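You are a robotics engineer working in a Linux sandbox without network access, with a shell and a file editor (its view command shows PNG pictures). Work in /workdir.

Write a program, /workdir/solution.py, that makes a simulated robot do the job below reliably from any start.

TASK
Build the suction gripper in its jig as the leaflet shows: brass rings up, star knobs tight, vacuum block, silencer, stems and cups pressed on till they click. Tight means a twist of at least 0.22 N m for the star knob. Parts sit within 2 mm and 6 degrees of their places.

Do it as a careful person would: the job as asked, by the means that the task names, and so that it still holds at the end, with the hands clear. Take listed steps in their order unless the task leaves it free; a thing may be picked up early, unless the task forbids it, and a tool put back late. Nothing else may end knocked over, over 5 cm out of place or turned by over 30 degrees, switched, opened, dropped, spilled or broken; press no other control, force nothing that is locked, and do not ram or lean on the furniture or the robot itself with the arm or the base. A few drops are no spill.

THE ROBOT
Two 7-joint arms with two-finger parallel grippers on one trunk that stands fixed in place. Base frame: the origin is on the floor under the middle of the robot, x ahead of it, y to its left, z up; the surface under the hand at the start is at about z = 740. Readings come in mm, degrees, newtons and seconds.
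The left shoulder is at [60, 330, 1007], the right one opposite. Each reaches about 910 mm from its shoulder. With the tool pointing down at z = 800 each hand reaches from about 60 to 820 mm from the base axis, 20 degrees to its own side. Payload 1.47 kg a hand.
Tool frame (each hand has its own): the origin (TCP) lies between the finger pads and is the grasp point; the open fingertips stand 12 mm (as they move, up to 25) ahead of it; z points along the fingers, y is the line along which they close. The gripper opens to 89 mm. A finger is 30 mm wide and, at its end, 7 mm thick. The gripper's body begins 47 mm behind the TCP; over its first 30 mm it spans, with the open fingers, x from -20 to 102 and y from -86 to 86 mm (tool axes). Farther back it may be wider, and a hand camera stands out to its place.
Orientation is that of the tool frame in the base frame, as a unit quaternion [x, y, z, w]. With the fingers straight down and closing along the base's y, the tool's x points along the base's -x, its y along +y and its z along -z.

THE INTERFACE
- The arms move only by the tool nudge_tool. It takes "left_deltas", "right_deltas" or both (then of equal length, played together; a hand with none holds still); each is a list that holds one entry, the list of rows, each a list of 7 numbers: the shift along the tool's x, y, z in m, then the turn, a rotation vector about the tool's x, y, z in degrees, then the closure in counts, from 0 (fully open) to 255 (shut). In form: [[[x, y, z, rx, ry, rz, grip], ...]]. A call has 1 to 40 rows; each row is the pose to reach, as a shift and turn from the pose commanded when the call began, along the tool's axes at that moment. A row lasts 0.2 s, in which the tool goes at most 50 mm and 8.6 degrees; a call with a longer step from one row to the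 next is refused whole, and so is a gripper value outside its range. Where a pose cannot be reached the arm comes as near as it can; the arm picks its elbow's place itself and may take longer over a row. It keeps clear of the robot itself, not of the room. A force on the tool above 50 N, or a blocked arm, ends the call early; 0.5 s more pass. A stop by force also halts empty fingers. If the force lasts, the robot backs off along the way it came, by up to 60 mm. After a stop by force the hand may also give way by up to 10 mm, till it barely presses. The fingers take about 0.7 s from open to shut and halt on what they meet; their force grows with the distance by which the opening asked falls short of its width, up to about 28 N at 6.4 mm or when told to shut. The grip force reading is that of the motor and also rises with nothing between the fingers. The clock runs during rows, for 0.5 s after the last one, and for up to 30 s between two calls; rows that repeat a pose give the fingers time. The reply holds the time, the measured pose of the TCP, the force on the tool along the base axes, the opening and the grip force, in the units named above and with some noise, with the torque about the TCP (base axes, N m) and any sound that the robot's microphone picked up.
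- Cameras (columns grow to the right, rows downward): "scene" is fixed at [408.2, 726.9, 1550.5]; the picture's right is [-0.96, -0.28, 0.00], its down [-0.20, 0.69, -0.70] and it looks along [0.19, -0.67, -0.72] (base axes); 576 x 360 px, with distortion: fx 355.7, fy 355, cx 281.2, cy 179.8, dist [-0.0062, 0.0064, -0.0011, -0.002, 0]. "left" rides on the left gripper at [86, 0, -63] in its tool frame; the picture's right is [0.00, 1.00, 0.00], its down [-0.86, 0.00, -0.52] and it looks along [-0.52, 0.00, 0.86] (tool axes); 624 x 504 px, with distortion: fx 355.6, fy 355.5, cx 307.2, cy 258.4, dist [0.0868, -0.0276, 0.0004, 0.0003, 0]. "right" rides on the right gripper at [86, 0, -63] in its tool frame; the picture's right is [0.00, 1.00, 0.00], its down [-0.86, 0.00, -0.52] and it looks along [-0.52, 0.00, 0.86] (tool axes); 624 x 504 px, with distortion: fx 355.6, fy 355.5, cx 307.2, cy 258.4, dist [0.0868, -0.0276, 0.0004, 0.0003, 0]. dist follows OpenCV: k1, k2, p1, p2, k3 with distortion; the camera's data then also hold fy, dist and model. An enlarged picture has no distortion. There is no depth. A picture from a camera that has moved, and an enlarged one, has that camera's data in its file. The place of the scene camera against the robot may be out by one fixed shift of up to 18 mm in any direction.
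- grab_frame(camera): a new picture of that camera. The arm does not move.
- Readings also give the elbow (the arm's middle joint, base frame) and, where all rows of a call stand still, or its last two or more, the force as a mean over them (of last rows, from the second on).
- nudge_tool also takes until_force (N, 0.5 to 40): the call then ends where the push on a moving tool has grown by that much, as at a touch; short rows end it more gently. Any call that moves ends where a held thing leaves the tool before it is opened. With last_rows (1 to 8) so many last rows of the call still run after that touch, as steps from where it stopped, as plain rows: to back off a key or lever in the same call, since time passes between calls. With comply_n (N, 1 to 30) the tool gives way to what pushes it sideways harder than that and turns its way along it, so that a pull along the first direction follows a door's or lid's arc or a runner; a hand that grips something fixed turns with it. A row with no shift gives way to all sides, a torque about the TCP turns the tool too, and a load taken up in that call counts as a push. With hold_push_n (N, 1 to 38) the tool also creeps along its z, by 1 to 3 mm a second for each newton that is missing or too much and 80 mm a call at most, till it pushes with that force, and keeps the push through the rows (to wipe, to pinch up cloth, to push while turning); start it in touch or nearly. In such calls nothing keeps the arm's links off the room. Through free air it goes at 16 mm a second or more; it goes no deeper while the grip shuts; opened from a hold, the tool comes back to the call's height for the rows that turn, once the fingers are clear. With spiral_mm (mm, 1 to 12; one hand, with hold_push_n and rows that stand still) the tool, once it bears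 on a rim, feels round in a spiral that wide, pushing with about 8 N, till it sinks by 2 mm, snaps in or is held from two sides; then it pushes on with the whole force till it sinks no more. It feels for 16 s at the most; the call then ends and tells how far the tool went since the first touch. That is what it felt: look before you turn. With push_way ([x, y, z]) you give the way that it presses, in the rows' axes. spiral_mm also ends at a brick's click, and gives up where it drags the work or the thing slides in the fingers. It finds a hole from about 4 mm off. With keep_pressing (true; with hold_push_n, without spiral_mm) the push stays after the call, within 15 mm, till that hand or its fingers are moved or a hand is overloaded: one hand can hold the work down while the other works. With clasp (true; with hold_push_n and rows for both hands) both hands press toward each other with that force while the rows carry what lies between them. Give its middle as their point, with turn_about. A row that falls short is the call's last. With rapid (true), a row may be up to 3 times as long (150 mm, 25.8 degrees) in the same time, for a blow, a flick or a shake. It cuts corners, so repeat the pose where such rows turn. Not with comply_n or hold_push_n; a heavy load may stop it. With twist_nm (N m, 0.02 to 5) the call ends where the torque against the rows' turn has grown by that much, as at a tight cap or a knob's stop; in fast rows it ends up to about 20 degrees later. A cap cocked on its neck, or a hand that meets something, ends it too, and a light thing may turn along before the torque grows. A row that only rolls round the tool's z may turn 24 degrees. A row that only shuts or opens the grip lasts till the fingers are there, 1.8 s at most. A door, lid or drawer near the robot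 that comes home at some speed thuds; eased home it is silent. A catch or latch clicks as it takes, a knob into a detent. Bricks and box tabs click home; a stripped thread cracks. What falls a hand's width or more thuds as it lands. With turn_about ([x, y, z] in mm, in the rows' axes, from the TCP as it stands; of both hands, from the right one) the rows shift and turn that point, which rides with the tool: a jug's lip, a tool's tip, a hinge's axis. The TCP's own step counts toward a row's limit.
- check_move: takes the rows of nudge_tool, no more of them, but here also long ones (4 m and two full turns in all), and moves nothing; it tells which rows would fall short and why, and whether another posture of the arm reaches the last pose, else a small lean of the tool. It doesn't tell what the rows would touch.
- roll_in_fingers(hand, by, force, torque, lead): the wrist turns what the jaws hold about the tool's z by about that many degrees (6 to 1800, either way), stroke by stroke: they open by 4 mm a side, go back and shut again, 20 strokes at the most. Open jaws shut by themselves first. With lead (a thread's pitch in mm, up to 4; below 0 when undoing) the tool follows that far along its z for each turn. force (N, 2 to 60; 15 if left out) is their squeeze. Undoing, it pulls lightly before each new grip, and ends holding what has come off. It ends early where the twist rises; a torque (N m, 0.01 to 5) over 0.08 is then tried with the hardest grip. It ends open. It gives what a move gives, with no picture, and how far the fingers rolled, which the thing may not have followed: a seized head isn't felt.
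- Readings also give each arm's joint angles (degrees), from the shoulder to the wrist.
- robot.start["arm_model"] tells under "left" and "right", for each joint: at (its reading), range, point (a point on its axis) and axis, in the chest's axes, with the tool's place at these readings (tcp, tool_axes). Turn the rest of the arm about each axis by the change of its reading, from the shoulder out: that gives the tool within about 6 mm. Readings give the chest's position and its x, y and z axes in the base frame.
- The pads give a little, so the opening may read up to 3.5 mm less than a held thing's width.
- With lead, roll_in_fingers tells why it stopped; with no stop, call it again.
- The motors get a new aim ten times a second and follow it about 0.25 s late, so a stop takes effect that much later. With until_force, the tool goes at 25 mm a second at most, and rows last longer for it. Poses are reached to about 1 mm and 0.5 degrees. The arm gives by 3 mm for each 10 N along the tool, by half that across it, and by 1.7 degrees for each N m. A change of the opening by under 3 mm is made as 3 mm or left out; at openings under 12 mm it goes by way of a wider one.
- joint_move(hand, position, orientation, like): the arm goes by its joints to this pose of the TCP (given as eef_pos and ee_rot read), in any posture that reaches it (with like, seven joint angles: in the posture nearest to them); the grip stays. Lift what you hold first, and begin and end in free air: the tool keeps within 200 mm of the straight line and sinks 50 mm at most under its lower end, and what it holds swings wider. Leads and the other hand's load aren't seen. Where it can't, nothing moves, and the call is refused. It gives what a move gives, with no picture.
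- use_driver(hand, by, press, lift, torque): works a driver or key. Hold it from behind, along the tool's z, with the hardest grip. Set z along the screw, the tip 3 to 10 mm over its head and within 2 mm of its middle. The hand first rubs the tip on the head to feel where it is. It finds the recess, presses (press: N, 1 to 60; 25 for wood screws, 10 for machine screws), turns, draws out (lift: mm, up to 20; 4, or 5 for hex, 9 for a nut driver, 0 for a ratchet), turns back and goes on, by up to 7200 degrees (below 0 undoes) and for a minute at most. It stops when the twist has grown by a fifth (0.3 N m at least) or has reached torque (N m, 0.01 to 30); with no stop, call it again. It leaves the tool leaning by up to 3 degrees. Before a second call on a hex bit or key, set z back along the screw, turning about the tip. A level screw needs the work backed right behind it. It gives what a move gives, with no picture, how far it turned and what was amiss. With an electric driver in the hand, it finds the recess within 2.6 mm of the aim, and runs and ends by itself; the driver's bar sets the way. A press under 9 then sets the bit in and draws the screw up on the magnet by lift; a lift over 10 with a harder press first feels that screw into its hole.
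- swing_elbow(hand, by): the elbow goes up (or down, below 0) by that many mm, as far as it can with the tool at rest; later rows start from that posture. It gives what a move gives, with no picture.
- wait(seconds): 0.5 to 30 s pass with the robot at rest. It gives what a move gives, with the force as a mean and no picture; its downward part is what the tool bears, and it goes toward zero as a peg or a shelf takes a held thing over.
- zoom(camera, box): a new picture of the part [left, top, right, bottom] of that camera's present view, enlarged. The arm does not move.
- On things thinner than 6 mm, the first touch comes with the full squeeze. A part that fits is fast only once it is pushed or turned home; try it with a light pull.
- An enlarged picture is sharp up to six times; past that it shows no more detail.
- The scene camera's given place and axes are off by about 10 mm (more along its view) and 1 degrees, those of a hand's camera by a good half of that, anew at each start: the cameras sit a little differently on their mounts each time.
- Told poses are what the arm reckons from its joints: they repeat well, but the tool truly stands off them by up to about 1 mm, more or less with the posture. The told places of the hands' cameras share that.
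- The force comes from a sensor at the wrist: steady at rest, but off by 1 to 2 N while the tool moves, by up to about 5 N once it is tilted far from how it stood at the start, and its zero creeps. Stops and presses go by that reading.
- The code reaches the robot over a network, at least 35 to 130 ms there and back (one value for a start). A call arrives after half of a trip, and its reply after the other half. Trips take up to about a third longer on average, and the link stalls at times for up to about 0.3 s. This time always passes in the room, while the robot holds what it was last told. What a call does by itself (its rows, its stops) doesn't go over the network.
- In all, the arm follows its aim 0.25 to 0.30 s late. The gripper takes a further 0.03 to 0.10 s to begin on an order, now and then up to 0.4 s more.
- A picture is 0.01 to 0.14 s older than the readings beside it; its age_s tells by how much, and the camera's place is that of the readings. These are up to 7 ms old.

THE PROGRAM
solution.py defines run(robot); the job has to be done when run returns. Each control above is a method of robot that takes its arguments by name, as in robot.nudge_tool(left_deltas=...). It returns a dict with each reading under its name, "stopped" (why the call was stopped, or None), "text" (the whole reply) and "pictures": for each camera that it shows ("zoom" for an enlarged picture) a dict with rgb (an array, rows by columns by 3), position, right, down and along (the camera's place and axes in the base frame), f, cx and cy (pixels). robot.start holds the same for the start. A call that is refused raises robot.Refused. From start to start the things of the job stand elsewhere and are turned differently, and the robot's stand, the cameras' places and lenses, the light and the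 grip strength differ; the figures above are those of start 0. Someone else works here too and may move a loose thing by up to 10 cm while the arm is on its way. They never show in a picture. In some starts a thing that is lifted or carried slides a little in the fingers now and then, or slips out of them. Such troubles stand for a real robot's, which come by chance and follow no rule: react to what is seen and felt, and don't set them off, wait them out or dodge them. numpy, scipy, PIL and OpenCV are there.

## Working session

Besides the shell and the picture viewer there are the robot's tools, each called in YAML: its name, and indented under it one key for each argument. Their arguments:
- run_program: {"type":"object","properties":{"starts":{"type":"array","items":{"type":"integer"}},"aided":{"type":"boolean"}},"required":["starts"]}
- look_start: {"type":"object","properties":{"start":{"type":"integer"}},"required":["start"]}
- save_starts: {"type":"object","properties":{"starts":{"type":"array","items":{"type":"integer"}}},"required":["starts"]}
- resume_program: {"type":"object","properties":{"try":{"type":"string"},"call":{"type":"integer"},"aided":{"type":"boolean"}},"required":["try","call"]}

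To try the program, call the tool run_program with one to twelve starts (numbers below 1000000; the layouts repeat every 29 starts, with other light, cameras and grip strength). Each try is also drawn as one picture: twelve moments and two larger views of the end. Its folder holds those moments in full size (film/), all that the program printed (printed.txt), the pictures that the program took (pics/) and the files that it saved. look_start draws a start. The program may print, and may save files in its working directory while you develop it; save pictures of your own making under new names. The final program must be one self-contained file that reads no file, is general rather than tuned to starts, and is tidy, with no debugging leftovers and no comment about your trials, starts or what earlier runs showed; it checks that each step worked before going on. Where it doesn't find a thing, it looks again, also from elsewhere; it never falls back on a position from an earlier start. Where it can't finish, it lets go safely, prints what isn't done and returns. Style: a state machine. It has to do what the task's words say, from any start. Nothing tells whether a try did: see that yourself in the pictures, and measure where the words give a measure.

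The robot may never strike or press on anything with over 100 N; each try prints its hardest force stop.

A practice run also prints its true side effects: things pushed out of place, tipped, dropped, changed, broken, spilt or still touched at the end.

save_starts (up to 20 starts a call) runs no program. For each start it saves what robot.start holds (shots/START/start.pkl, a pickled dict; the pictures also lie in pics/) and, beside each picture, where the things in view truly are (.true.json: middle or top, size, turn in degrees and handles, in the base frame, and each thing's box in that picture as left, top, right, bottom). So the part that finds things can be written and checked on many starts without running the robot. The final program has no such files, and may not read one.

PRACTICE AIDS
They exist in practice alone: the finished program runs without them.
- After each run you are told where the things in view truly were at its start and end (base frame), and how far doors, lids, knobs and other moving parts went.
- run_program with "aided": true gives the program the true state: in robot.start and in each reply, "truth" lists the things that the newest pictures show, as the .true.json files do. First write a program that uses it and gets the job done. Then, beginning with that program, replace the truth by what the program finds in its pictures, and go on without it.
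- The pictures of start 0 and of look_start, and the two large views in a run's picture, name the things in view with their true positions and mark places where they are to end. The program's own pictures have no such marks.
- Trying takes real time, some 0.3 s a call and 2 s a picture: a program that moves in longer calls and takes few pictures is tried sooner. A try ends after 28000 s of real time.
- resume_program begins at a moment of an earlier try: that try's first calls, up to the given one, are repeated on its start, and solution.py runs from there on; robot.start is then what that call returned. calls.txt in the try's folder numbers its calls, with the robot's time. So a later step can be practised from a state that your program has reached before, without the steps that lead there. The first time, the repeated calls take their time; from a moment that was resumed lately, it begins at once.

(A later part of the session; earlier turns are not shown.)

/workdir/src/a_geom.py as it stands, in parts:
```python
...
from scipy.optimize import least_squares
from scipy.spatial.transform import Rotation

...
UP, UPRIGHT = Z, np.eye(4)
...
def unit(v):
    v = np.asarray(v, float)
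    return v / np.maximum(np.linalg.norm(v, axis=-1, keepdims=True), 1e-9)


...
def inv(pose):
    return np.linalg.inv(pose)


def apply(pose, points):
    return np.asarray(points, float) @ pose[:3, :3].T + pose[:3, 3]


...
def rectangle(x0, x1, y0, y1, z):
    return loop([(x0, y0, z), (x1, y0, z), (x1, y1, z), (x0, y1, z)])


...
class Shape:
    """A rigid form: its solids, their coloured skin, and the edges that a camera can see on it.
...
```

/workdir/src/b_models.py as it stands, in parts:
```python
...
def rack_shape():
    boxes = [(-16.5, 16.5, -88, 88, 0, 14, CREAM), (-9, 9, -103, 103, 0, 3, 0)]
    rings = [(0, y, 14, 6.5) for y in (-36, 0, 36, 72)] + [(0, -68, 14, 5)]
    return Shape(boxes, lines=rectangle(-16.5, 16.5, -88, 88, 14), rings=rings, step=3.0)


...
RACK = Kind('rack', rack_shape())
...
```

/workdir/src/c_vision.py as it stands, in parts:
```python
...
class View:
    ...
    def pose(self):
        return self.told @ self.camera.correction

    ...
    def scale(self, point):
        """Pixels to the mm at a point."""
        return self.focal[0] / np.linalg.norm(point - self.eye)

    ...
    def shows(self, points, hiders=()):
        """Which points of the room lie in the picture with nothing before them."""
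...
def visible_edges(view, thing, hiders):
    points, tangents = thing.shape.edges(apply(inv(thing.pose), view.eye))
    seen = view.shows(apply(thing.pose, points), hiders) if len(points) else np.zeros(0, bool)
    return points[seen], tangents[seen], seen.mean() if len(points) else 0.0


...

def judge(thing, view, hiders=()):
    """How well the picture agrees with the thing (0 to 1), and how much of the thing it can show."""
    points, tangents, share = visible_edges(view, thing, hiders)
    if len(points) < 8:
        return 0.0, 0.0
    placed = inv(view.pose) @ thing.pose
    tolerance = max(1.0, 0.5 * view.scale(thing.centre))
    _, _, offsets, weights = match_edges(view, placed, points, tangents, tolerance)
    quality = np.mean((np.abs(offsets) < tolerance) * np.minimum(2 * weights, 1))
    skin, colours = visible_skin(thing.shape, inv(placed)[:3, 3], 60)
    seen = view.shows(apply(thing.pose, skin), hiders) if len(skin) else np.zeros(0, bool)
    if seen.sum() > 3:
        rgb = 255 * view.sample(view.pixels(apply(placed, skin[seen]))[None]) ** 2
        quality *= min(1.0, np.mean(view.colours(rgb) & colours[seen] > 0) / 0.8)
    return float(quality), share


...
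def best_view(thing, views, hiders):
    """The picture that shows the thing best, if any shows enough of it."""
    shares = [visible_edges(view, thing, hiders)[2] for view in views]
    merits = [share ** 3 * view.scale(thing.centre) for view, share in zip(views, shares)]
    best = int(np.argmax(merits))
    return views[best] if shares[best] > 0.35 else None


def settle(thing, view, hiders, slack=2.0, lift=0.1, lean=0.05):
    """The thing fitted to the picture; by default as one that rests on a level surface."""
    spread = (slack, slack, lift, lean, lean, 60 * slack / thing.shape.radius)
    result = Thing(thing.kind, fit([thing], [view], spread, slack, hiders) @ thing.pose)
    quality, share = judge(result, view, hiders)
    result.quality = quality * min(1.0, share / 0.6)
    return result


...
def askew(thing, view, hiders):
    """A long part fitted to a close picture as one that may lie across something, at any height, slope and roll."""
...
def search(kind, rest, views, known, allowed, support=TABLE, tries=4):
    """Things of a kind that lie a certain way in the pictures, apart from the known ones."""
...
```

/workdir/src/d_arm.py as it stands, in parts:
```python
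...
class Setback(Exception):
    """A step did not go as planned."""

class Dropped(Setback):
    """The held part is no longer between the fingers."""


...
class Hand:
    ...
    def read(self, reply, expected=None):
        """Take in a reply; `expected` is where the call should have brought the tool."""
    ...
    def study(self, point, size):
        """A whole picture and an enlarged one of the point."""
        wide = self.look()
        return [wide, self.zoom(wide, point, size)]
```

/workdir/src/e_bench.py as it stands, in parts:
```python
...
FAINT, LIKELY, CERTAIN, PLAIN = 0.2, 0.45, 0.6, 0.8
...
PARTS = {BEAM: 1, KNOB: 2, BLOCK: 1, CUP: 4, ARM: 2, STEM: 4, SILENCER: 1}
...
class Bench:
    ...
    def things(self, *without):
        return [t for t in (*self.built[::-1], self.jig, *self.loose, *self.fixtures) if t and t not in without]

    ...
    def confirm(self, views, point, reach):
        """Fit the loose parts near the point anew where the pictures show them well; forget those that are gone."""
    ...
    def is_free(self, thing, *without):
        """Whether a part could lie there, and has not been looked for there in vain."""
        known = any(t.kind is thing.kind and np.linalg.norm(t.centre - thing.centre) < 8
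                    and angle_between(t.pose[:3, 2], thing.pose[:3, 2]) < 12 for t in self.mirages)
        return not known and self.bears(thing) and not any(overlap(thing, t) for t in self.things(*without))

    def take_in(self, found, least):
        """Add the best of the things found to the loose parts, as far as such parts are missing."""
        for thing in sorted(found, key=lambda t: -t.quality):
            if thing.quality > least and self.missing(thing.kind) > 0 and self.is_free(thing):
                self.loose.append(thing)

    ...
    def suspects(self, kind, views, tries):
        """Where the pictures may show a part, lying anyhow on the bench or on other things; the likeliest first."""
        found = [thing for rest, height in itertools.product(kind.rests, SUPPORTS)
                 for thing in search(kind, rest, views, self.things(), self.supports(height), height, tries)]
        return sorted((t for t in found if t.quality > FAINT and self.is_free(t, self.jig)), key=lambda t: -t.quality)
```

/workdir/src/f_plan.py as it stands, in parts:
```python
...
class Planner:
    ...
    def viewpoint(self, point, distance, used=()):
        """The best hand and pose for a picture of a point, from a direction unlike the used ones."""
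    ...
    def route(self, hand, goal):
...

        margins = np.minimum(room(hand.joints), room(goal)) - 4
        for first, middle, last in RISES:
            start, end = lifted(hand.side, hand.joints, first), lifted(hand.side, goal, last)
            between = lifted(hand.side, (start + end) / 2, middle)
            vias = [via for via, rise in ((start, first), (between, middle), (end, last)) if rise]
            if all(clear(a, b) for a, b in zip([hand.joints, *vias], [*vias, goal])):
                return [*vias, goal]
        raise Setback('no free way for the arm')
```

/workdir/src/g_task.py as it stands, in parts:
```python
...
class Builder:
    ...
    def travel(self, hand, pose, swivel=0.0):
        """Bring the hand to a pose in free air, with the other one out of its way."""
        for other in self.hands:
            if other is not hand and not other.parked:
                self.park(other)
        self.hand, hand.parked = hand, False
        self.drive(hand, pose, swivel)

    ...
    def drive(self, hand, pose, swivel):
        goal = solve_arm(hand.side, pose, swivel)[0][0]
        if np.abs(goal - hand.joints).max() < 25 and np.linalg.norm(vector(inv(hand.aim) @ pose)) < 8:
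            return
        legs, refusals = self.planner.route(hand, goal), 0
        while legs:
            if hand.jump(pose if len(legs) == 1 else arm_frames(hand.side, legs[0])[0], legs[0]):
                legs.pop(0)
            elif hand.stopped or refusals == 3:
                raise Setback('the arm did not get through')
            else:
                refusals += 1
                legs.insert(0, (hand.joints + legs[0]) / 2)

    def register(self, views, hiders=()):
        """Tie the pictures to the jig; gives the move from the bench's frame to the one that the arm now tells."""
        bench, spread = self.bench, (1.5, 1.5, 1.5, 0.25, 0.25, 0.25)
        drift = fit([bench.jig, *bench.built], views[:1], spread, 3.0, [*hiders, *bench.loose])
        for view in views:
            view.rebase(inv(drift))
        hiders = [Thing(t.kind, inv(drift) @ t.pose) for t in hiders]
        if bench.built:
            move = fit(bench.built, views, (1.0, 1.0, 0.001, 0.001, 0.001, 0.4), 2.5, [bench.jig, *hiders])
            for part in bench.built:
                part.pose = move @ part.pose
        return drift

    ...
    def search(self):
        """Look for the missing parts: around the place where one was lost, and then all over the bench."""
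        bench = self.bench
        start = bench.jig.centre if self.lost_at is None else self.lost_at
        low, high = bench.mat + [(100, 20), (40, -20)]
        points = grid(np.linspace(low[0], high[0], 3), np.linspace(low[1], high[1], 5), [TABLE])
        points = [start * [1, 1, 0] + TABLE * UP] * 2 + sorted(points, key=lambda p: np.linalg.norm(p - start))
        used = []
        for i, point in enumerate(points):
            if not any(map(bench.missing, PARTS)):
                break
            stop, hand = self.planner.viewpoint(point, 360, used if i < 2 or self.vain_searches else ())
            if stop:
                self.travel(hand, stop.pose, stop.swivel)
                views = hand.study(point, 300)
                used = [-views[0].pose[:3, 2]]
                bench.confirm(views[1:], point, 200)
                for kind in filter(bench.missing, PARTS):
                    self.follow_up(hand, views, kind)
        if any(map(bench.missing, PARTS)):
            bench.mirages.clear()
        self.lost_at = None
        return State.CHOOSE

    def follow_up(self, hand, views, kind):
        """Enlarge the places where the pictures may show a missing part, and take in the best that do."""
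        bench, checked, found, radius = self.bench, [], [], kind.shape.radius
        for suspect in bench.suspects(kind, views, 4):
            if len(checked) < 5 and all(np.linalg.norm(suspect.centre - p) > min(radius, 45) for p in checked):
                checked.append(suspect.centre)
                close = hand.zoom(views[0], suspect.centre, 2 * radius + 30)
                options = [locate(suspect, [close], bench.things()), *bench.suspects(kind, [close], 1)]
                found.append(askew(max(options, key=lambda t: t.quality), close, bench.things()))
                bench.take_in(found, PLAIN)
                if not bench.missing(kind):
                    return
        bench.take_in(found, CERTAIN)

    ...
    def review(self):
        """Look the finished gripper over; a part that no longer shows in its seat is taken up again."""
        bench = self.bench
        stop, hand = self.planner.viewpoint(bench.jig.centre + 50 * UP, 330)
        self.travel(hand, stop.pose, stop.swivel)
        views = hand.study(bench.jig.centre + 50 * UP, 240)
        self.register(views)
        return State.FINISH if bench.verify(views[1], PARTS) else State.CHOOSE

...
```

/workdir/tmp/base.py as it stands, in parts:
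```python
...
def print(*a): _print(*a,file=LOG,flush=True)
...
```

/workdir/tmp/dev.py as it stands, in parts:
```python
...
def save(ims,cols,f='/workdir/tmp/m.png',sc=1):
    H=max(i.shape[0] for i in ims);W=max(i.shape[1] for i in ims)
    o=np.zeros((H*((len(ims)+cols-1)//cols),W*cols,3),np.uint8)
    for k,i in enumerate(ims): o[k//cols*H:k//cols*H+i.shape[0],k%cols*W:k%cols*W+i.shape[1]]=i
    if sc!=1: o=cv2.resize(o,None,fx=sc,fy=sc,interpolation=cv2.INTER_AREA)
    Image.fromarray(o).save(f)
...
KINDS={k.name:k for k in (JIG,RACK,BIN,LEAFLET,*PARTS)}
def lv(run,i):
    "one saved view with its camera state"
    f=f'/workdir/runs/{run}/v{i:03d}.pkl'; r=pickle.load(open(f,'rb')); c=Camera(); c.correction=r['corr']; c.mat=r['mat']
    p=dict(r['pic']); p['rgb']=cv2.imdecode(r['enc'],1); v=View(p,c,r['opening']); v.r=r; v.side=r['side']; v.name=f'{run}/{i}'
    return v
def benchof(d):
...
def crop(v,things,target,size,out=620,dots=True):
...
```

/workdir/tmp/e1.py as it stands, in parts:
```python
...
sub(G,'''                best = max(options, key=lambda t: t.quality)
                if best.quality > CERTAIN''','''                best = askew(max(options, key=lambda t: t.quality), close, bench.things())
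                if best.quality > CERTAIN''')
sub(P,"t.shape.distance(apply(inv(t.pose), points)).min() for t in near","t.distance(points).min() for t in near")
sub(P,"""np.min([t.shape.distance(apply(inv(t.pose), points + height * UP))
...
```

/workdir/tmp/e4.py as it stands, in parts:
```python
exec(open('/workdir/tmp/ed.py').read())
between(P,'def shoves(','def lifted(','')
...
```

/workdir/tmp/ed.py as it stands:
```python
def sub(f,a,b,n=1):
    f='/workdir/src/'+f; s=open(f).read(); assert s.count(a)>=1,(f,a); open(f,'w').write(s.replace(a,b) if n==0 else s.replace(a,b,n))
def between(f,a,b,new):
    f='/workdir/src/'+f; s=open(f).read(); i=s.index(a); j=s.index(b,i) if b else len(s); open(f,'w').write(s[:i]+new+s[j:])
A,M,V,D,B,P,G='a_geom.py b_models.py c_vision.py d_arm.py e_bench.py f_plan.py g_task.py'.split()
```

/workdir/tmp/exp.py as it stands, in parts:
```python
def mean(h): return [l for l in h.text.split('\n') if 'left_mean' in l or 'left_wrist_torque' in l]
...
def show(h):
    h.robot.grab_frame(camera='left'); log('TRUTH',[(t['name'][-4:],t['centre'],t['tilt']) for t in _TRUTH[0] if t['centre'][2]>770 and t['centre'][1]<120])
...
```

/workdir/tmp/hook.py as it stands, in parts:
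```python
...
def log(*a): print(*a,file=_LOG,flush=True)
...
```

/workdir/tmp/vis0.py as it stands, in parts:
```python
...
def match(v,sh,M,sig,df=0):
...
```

```bash
cd /workdir && head -20 src/a_geom.py; cat > tmp/e.py <<'E'
exec(open('/workdir/tmp/ed.py').read())
sub(V,'''def judge(thing, view, hiders=()):
    """How well the picture agrees with the thing (0 to 1), and how much of the thing it can show."""
    points, tangents, share = visible_edges(view, thing, hiders)
''','''def unexplained(view, points, known):
    """Which points lie, in the picture, clear of the edges of the known things."""
    edges = [apply(t.pose, visible_edges(view, t, [o for o in known if o is not t])[0]) for t in known]
    rays = unit(np.vstack([view.eye + UP, *edges]) - view.eye)
    return KDTree(rays).query(unit(points - view.eye))[0] * np.linalg.norm(points - view.eye, axis=1) > 2.5


def judge(thing, view, hiders=(), novel=False):
    """How well the picture agrees with the thing (0 to 1), and how much of the thing it can show.

    With `novel`, edges that may as well be those of the hiders do not count.
    """
    points, tangents, share = visible_edges(view, thing, hiders)
    if novel:
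        keep = unexplained(view, apply(thing.pose, points), hiders)
        points, tangents = points[keep], tangents[keep]
''')
sub(A,"from scipy.spatial.transform","from scipy.spatial import KDTree\nfrom scipy.spatial.transform")
E
python3 tmp/e.py; cat > tmp/t.py <<'E'
exec(open('/workdir/tmp/dev.py').read())
import re
# novelty of every GOT of the stress runs, by re-fitting in the zooms that came before it
for d in sorted(sum((glob.glob(f'/workdir/runs/{p}*') for p in sys.argv[1:]),[])):
    run=os.path.basename(d); L=open(d+'/log.txt').read().split('\n'); zs=[]; cnt=0
    for l in L:
        m=re.match(r'\s+view (\d+) \w+ (zoom)?',l)
        if m: zs=zs+[int(m.group(1))] if m.group(2) else []
        m=re.match(r'  GOT (.*) \[(.*?)\] up (\S+) q (\S+) truth d \[(.*?)\]',l)
        if m and cnt<12:
            cnt+=1; k=KINDS[m.group(1)]; c=np.array(m.group(2).split(),float); err=np.linalg.norm(np.array(m.group(5).split(),float))
            # the pose: from the next view's bench
            nx=lv(run,zs[-1]+1); Bn=benchof(nx.r['bench']); c=apply(Bn.jig.pose,c); T=[t for t in Bn.loose if t.kind is k and np.linalg.norm(t.centre-c)<1]
            if not T: continue
            t=T[0]; o=Bn.things(t); V=[lv(run,i) for i in zs[1:]]; v=max(V,key=lambda v:judge(t,v,o)[0]*min(1,judge(t,v,o)[1]/.6))
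            P=visible_edges(v,t,o)[0]; t0=time.time(); q=judge(t,v,o,True)[0]
            print(run[-7:],k.name[-6:],apply(inv(Bn.jig.pose),c).round(),'err %.0f'%err,'q',m.group(4),'%.2f'%judge(t,v,o)[0],'novel %.2f'%q,'kept %.2f'%unexplained(v,apply(t.pose,P),o).mean(),'%.1fs'%(time.time()-t0),'FALSE' if err>12 else '',flush=True)
E
python3 tmp/t.py 047 > tmp/nov.out 2>&1; grep FALSE tmp/nov.out; echo; grep -v FALSE tmp/nov.out | sort -k1,1 | awk '{print}' | awk '{for(i=1;i<=NF;i++) if($i=="novel") n=$(i+1); else if($i=="kept") k=$(i+1); if(n<0.75||k<0.7) print}'; wc -l tmp/nov.out
```

```text
"""Builds the suction gripper in its jig, in the order of the leaflet.

The hand cameras are calibrated on the jig, and the parts are found by fitting their edges to the pictures.
Each part is then taken, measured between the fingers, lowered into its seat by eye and by feel, screwed tight
or pressed till it clicks, and looked at once more. `Builder`, at the end, is the state machine that does this.
Lengths are in mm, angles in degrees and forces in newtons; poses are 4 x 4 matrices in the base frame.
"""
import heapq
import itertools
from copy import copy
from dataclasses import dataclass, replace
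from enum import Enum, auto
from functools import lru_cache

import cv2
import numpy as np
from scipy.optimize import least_squares
from scipy.spatial.transform import Rotation

X, Y, Z = np.eye(3)
start10 r knob [ 7. -3. 68.] err 427 q 0.62 0.62 novel 0.00 kept 0.18 0.1s FALSE
start10 r knob [26. -5. 58.] err 426 q 0.63 0.63 novel 0.34 kept 0.31 0.1s FALSE
start10 r knob [ 14. 424.  32.] err 29 q 0.68 0.68 novel 0.00 kept 0.00 0.1s FALSE
start10 r knob [-6. 10. 68.] err 97 q 0.66 0.66 novel 0.06 kept 0.19 0.1s FALSE
start10 r knob [  1. -76.  94.] err 24 q 0.67 0.67 novel 0.59 kept 0.04 0.1s FALSE
start10 r knob [ 23. -86.  95.] err 31 q 0.61 0.61 novel 0.00 kept 0.02 0.1s FALSE
start10 r knob [ 18. -70.  94.] err 32 q 0.68 0.68 novel 0.25 kept 0.04 0.1s FALSE
start10 r knob [17. -0. 47.] err 91 q 0.62 0.62 novel 0.33 kept 0.22 0.1s FALSE
start10 r knob [  2. -60.  90.] err 31 q 0.64 0.64 novel 0.00 kept 0.01 0.1s FALSE
start12 lencer [ -53. -112.   18.] err 157 q 0.73 0.73 novel 0.36 kept 0.26 0.1s FALSE
start12 lencer [  3. -59.  59.] err 211 q 0.63 0.86 novel 0.44 kept 0.10 0.1s FALSE
start12 lencer [  47. -181.   21.] err 101 q 0.66 0.66 novel 0.76 kept 0.68 0.1s FALSE
start12 lencer [   7. -112.   81.] err 169 q 0.65 0.65 novel 0.32 kept 0.35 0.1s FALSE
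_start7 p stem [-152. -171.   25.] err 17 q 0.72 0.72 novel 0.00 kept 0.01 0.1s FALSE
_start8 r knob [ 11. -65.  88.] err 29 q 0.70 0.70 novel 0.00 kept 0.00 0.2s FALSE
_start8 r knob [  1. -62.  94.] err 33 q 0.65 0.65 novel 0.00 kept 0.02 0.2s FALSE
_start8 r knob [  1. -85.  94.] err 21 q 0.62 0.62 novel 0.00 kept 0.00 0.1s FALSE
_start8 r knob [-11. -79.  94.] err 25 q 0.66 0.66 novel 0.36 kept 0.05 0.1s FALSE
_start8 r knob [-12. -78.  95.] err 26 q 0.67 0.67 novel 0.00 kept 0.02 0.1s FALSE
_start8 r knob [-5. 16. 67.] err 103 q 0.61 0.61 novel 0.09 kept 0.21 0.1s FALSE
_start8 r knob [  1. -79.  96.] err 25 q 0.65 0.65 novel 0.00 kept 0.03 0.1s FALSE
_start8 r knob [  5. -10.  67.] err 78 q 0.65 0.65 novel 0.01 kept 0.19 0.1s FALSE
_start9 lencer [  -6. -109.   57.] err 170 q 0.60 0.60 novel 0.40 kept 0.30 0.1s FALSE
_start9 lencer [ -51. -111.   18.] err 166 q 0.63 0.67 novel 0.19 kept 0.24 0.1s FALSE
_start9 lencer [ -52. -111.   36.] err 169 q 0.64 0.64 novel 0.33 kept 0.35 0.1s FALSE
_start9 lencer [  46. -183.   22.] err 105 q 0.68 0.68 novel 0.77 kept 0.69 0.1s FALSE
_start9 lencer [ -3. -52.  59.] err 225 q 0.71 0.81 novel 0.00 kept 0.13 0.1s FALSE
_start9 lencer [  7. -34.  73.] err 247 q 0.75 0.75 novel 0.47 kept 0.25 0.1s FALSE
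_start9 lencer [ -42. -104.   75.] err 184 q 0.65 0.66 novel 0.28 kept 0.33 0.1s FALSE
_start9 lencer [ -51. -108.   36.] err 172 q 0.64 0.64 novel 0.33 kept 0.13 0.1s FALSE
_start9 on cup [-175.  -93.   32.] err 24 q 0.69 0.69 novel 0.00 kept 0.00 0.1s FALSE

_start8 n beam [-178.  370.   28.] err 1 q 0.77 0.73 novel 0.73 kept 1.00 0.1s 
_start8 r knob [  0. -85.  82.] err 9 q 0.63 0.63 novel 0.00 kept 0.21 0.2s 
_start8 r knob [  0. -86.  81.] err 8 q 0.61 0.65 novel 0.00 kept 0.35 0.1s 
start12 p stem [ -77. -327.    8.] err 1 q 0.69 0.69 novel 0.69 kept 1.00 0.1s 
52 tmp/nov.out
```

```bash
cd /workdir && cat > tmp/e.py <<'E'
exec(open('/workdir/tmp/ed.py').read())
sub(V,'''        points, tangents = points[keep], tangents[keep]
    if len(points) < 8:''','''        points, tangents, share = points[keep], tangents[keep], share * keep.sum() / max(len(keep), 1)
    if len(points) < 8:''')
sub(V,'''def settle(thing''','''def discounted(thing, views, known):
    """The thing with no more quality than its own edges give it; a known thing is easily seen once more."""
    view = best_view(thing, views, known)
    quality, share = judge(thing, view, known, novel=True) if view else (0.0, 0.0)
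    return replace(thing, quality=min(thing.quality, quality + 0.12) * min(1.0, share / 0.4))


def settle(thing''')
sub(B,'''        return sorted((t for t in found if t.quality > FAINT and self.is_free(t, self.jig)), key=lambda t: -t.quality)''','''        found = [discounted(t, views, self.things()) for t in found if t.quality > FAINT and self.is_free(t, self.jig)]
        return sorted((t for t in found if t.quality > FAINT), key=lambda t: -t.quality)''')
sub(G,'''                found.append(askew(max(options, key=lambda t: t.quality), close, bench.things()))
                bench.take_in(found, PLAIN)''','''                best = askew(max(options, key=lambda t: t.quality), close, bench.things())
                found.append(discounted(best, [close], bench.things()))
                bench.take_in(found, PLAIN)''')
sub(M,'''    return Shape(boxes, lines=rectangle(-16.5, 16.5, -88, 88, 14), rings=rings, step=3.0)''','''    lines = rectangle(-16.5, 16.5, -88, 88, 14) + rectangle(-9, 9, -103, 103, 3)
    return Shape(boxes, lines=lines, rings=rings, step=3.0)''')
sub(D,'''class Dropped(''','''class Unreachable(Setback):
    """The arm has no way to a pose."""


class Dropped(''')
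sub(P,"raise Setback('no free way for the arm')","raise Unreachable('no free way for the arm')")
sub(G,'''            elif hand.stopped or refusals == 3:
                raise Setback('the arm did not get through')
''','''            elif hand.stopped:
                raise Setback('the arm was stopped on its way')
            elif refusals == 3:
                raise Unreachable('the arm found no way')
''')
between(G,'''            stop, hand = self.planner.viewpoint(point, 360''','''        if any(map(bench.missing, PARTS)):
            bench.mirages''','''            with suppress(Unreachable):
                hand, views = self.look_at(point, 360, 300, used if i < 2 or self.vain_searches else ())
                used = [-views[0].pose[:3, 2]]
                bench.confirm(views[1:], point, 200)
                for kind in filter(bench.missing, PARTS):
                    self.follow_up(hand, views, kind)
''')
sub(G,'''    def register(self''','''    def look_at(self, point, distance, size, used=()):
        """The hand that has gone to take pictures of a point, and these."""
        stop, hand = self.planner.viewpoint(point, distance, used)
        if stop is None:
            raise Unreachable('there is no place to look from')
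        self.travel(hand, stop.pose, stop.swivel)
        return hand, hand.study(point, size)

    def register(self''')
sub(G,'''        stop, hand = self.planner.viewpoint(bench.jig.centre + 50 * UP, 330)
        self.travel(hand, stop.pose, stop.swivel)
        views = hand.study(bench.jig.centre + 50 * UP, 240)
''','''        _, views = self.look_at(bench.jig.centre + 50 * UP, 330, 240)
''')
sub(A,"from copy import copy\n","from contextlib import suppress\nfrom copy import copy\n")
E
python3 tmp/e.py; python3 tmp/fu.py; cat > tmp/t.py <<'E'
exec(open('/workdir/tmp/dev.py').read())
import re
ims=[]
for run in ('047_start12','047_start9'):
    L=open(f'/workdir/runs/{run}/log.txt').read().split('\n'); z=0
    for i,l in enumerate(L):
        if re.match(r'  GOT silencer \[ *4[67]',l):
            n=[int(re.search(r'view (\d+)',x).group(1)) for x in L[i-8:i] if 'zoom' in x]
            v=lv(run,n[0]); Bn=benchof(v.r['bench']); r=[t for t in Bn.fixtures if t.kind is RACK][0]
            c=apply(r.pose,(0,95,3)); v=max((lv(run,k) for k in n),key=lambda v:v.scale(c)*v.shows(c[None])[0])
            ims.append(crop(v,[r],c,70,500)); break
save(ims,2)
E
python3 tmp/t.py
```

```text
      [537. -99. 762.] 0.67 -> [537. -99. 762.] up 0.00 q 0.53 True
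041_start4 45 18s [] truth [[534.0, -98.0, 762.0], [609.0, 226.0, 746.0]]
      [492.  19. 774.] 0.40 -> [492.  19. 774.] up -1.00 q 0.35 True
      [531. -38. 756.] 0.30 -> [531. -41. 745.] up -0.45 q 0.80 False
      [500.  -6. 762.] 0.43 -> [500.  -6. 762.] up 0.00 q 0.41 True
041_start2 43 35s [] truth [[535.0, -42.0, 772.0], [441.0, 339.0, 746.0]]
      [557. -43. 746.] 0.23 -> [524. -38. 760.] up -0.68 q 0.32 True
      [ 503. -134.  814.] 0.44 -> [ 545. -146.  784.] up 0.25 q 0.51 True
041_start2 55 29s [] truth [[535.0, -42.0, 772.0], [470.0, -135.0, 796.0]]
      [ 614. -101.  821.] 0.84 -> [ 614. -101.  821.] up 0.00 q 0.84 True
      [ 658. -141.  761.] 0.58 -> [ 658. -141.  761.] up -0.00 q 0.58 True
      [618. -70. 815.] 0.55 -> [618. -70. 815.] up -0.00 q 0.55 True
      [646. -44. 757.] 0.41 -> [646. -44. 757.] up 0.00 q 0.41 True
      [ 602. -176.  787.] 0.36 -> [ 602. -176.  787.] up -1.00 q 0.36 False
041_start3 131 32s [(array([ 614., -101.,  821.]), np.float64(0.0), np.float64(0.74))] truth [[613.0, -100.0, 822.0]]
      [ 613. -102.  821.] 0.84 -> [ 613. -102.  821.] up -0.00 q 0.84 True
041_start3 137 14s [(array([ 613., -102.,  821.]), np.float64(-0.0), 0.84)] truth [[613.0, -100.0, 822.0]]
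```

View /workdir/tmp/m.png

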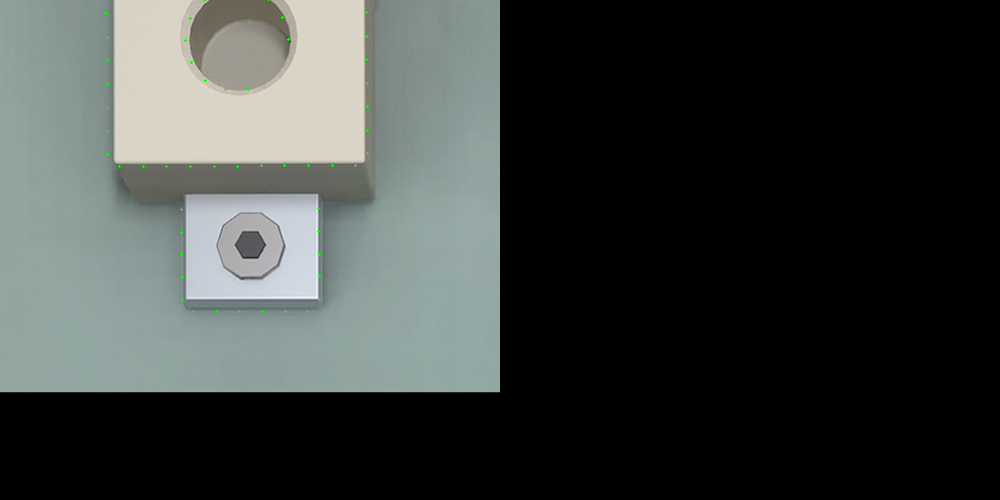

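```bash
cd /workdir && awk 'length>120' src/*.py; wc -l src/*.py; cat mk.sh; cat src/[a-z]_*.py > tmp/final_test.py && python3 -m py_compile tmp/final_test.py && python3 -m pyflakes tmp/final_test.py 2>&1 | head; ls; cat tmp/hook.py
```

```text
   213 src/a_geom.py
   213 src/b_models.py
   648 src/c_vision.py
   218 src/d_arm.py
   156 src/e_bench.py
   458 src/f_plan.py
   470 src/g_task.py
  2376 total
#!/bin/bash
# mk.sh [extra files]: development build
cd /workdir && cat src/[a-z]_*.py tmp/hook.py "$@" > solution.py && python3 -m py_compile solution.py
python3.13: No module named pyflakes
__pycache__
cl.sh
dg.sh
f.sh
lg.sh
log.txt
mk.sh
old
pics
runs
sh.sh
shots
solution.py
src
start0
tmp


# ---- development hooks (not part of the final program)
import pickle as _pk, time as _tm, sys as _sys, resource as _rs, traceback as _tb
np.set_printoptions(suppress=True,precision=1,linewidth=220)
_LOG=open('log.txt','w'); _N=[0]; _T0=_tm.time(); _NOW=[0]; _TRUTH=[[]]; _B=[None]; _PEAK=[0]; _CALLS=[0]
def log(*a): print(*a,file=_LOG,flush=True)
def _dump(B): return dict(mat=B.mat,things=[(t.kind.name,t.pose,t.quality) for t in B.things() if t not in B.built],seats=[(None if s.part is None else s.part.pose,s.fastened,s.done) for s in B.seats])
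_vo=Hand.view_of
def _view_of(self,p):
    v=_vo(self,p); v.number=_N[0]
    ok,enc=cv2.imencode('.png',p['rgb'],[cv2.IMWRITE_PNG_COMPRESSION,2])
    _pk.dump(dict(pic={k:x for k,x in p.items() if k!='rgb'},enc=enc,side=self.side,opening=self.opening,pose=self.pose,bias=self.bias.copy(),corr=self.camera.correction,mat=self.camera.mat,joints=self.joints,
        held=None if not self.held else (self.held.kind.name,self.held.offset),bench=None if _B[0] is None else _dump(_B[0].bench),truth=_TRUTH[0]),open(f'v{_N[0]:03d}.pkl','wb'))
    log('      view',_N[0],self.side,'zoom' if 'dist' not in p else ''); _N[0]+=1
    return v
Hand.view_of=_view_of
_rd=Hand.read
def _read(self,r,expected=None):
    _rd(self,r,expected); _NOW[0]=r['time_s']; _PEAK[0]=max(_PEAK[0],self.force[2])
    fr=_sys._getframe(1); names=[]
    while fr and len(names)<5:
        names.append(fr.f_code.co_name); fr=fr.f_back
    extra=[l for l in r['text'].split('\n') if not l.startswith(('time_s','left','right','chest','truth','stops so far'))]
    extra=' '.join(extra).replace("; the commanded pose now lies on the row's line, as far along as the tool got",'').replace('the force on the tool changed by as much as was asked','TOUCH')
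    e='' if expected is None else f'err {(self.pose-expected)[:3,3]}'
    log('   ',r['time_s'],f'#{_CALLS[0]}',self.side[0],[n for n in names if n not in('follow','glide','step','jump')][0],self.pose[:3,3],e,'F',self.force,'op',self.opening,'J',self.joints.round().astype(int),extra)
Hand.read=_read
def _near(kind,p):
    T=[t for t in _TRUTH[0] if t['name']==kind.name]
    if not T: return ''
    t=min(T,key=lambda t:np.linalg.norm(np.array(t['centre'])-p))
    return f"truth d {np.array(t['centre'])-p} tilt {t['tilt']}"
def _desc(c):
    t,l=c.take,c.leave
    return f"{c.part.kind.name} {c.hand.side[0]} at {c.part.centre.round()} q {c.part.quality:.2f} tilt {angle_between(t.pose[:3,2],-UP):.0f} w {t.span:.0f}/{t.opening:.0f} sw {t.swivel} cost {t.cost:.1f} least {t.least} -> {'seat' if c.seat else 'SPOT'} {l.target[:3,3].round()} tilt {angle_between(l.pose[:3,2],-UP):.0f} op {l.opening:.0f} sw {l.swivel} cost {l.cost:.1f}"
def _wrap_state(name):
    f=getattr(Builder,name)
    def g(self):
        _B[0]=self; c0=_tm.process_time()
        log(f'STATE {name} t={_NOW[0]} call {_CALLS[0]} real={_tm.time()-_T0:.0f} cpu={c0:.0f} rss={_rs.getrusage(0).ru_maxrss//1024}',_desc(self.carry) if name=='pick' else repr(self.trouble) if name=='recover' else '')
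        _pk.dump(dict(bench=_dump(self.bench),cams={h.side:(h.camera.correction,h.camera.mat,h.bias,h.parked) for h in self.hands}),open(f's{_CALLS[0]:04d}_{name}.pkl','wb')) if name in('choose','search') else None
        try: r=f(self)
        except (Setback,self.robot.Refused) as e: log('SETBACK',repr(e)); raise
        except Exception: log('CRASH',_tb.format_exc()); raise
        if name in('survey','search'): log('  FOUND',{k.name:self.bench.missing(k) for k in PARTS if self.bench.missing(k)},' '.join(f'{t.kind.name[-4:]}:{t.quality:.2f}' for t in self.bench.things()))
        if _CALLS[0]>CAP: log('CAPPED'); return State.FINISH
        if STOP and STOP(self,name,r): _pk.dump(_dump(self.bench),open('bench.pkl','wb')); return State.FINISH
        return r
    setattr(Builder,name,g)
for _s in State: _wrap_state(_s.name.lower())
_rh=Builder.regard_held
def _regard(self,hand,views):
    o=hand.held.offset; k=hand.held.kind
    try: _rh(self,hand,views)
    finally:
        n=hand.held.offset; t=Thing(k,views[0].tool@n)
        log('  HELD',k.name,'shift',apply(n,k.shape.centre)-apply(o,k.shape.centre),'turn',vector(n@inv(o))[3:],'q %.2f'%judge(t,views[1])[0],_near(k,t.centre))
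Builder.regard_held=_regard
_rg=Builder.register
def _register(self,views,hiders=()):
    d=_rg(self,views,hiders); J=self.bench.jig.pose
    log('  DRIFT',vector(inv(J)@d@J).round(2).tolist(),'q %.2f'%judge(self.bench.jig,views[0],self.bench.things(self.bench.jig)+list(hiders))[0],'beam',vector(inv(J@self.bench.seats[0].pose)@self.bench.seats[0].part.pose) if self.bench.seats[0].part else '')
    return d
Builder.register=_register
_mf=misfit
def misfit(pose,place,kind):
    r=_mf(pose,place,kind); log('  MISFIT',kind.name,np.array(r)); return r
_se=seated
def seated(*a):
    r=_se(*a); log('  SEATED q %.2f'%r.quality,_near(r.kind,r.centre)); return r
_cf=Bench.confirm
def _confirm(self,views,point,reach):
    b=[(t,t.centre) for t in self.loose]; _cf(self,views,point,reach)
    log('  CONFIRM',' | '.join(f"{t.kind.name} {'GONE' if t not in self.loose else ''} q {t.quality:.2f} moved {np.linalg.norm(t.centre-c):.1f} {_near(t.kind,t.centre)}" for t,c in b if t not in self.loose or np.linalg.norm(t.centre-c)>0))
Bench.confirm=_confirm
class _Robot:
    def __init__(s,r): s._r=r
    def __getattr__(s,n):
        a=getattr(s._r,n)
        if n in('start','Refused'): return a
        def f(**k):
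            _CALLS[0]+=1
            try: r=a(**k)
            except s._r.Refused as e: log('    REFUSED',n,str(e)[:300]); raise
            t=r.get('truth')
            if t: _TRUTH[0]=t if isinstance(t,list) else t['things']
            return r
        return f
_si=Builder.sinks_in
def _sinks(hand,goal,depth):
    k=hand.held.kind.name; r=_si(hand,goal,depth); log('  SINK',k,r,'h %.1f'%(hand.pose-goal)[2,3] if r else '',(hand.pose-goal)[:2,3]); return r
Builder.sinks_in=staticmethod(_sinks)
_bd=Hand.bear_down
def _bear(self,u,force,*a):
    n=_CALLS[0]; _PEAK[0]=0; _bd(self,u,force,*a); log('  BEAR limit',force,'peak %.0f'%(_PEAK[0]-u[2]),'calls',_CALLS[0]-n,'clicked',self.clicked)
Hand.bear_down=_bear
CAP=1300
STOP=None
def run(robot):
    Builder(_Robot(robot)).run()
```

```bash
cd /workdir && ./mk.sh && rm -rf old/src_048 && cp -r src old/src_048
```

```text
(no output)
```

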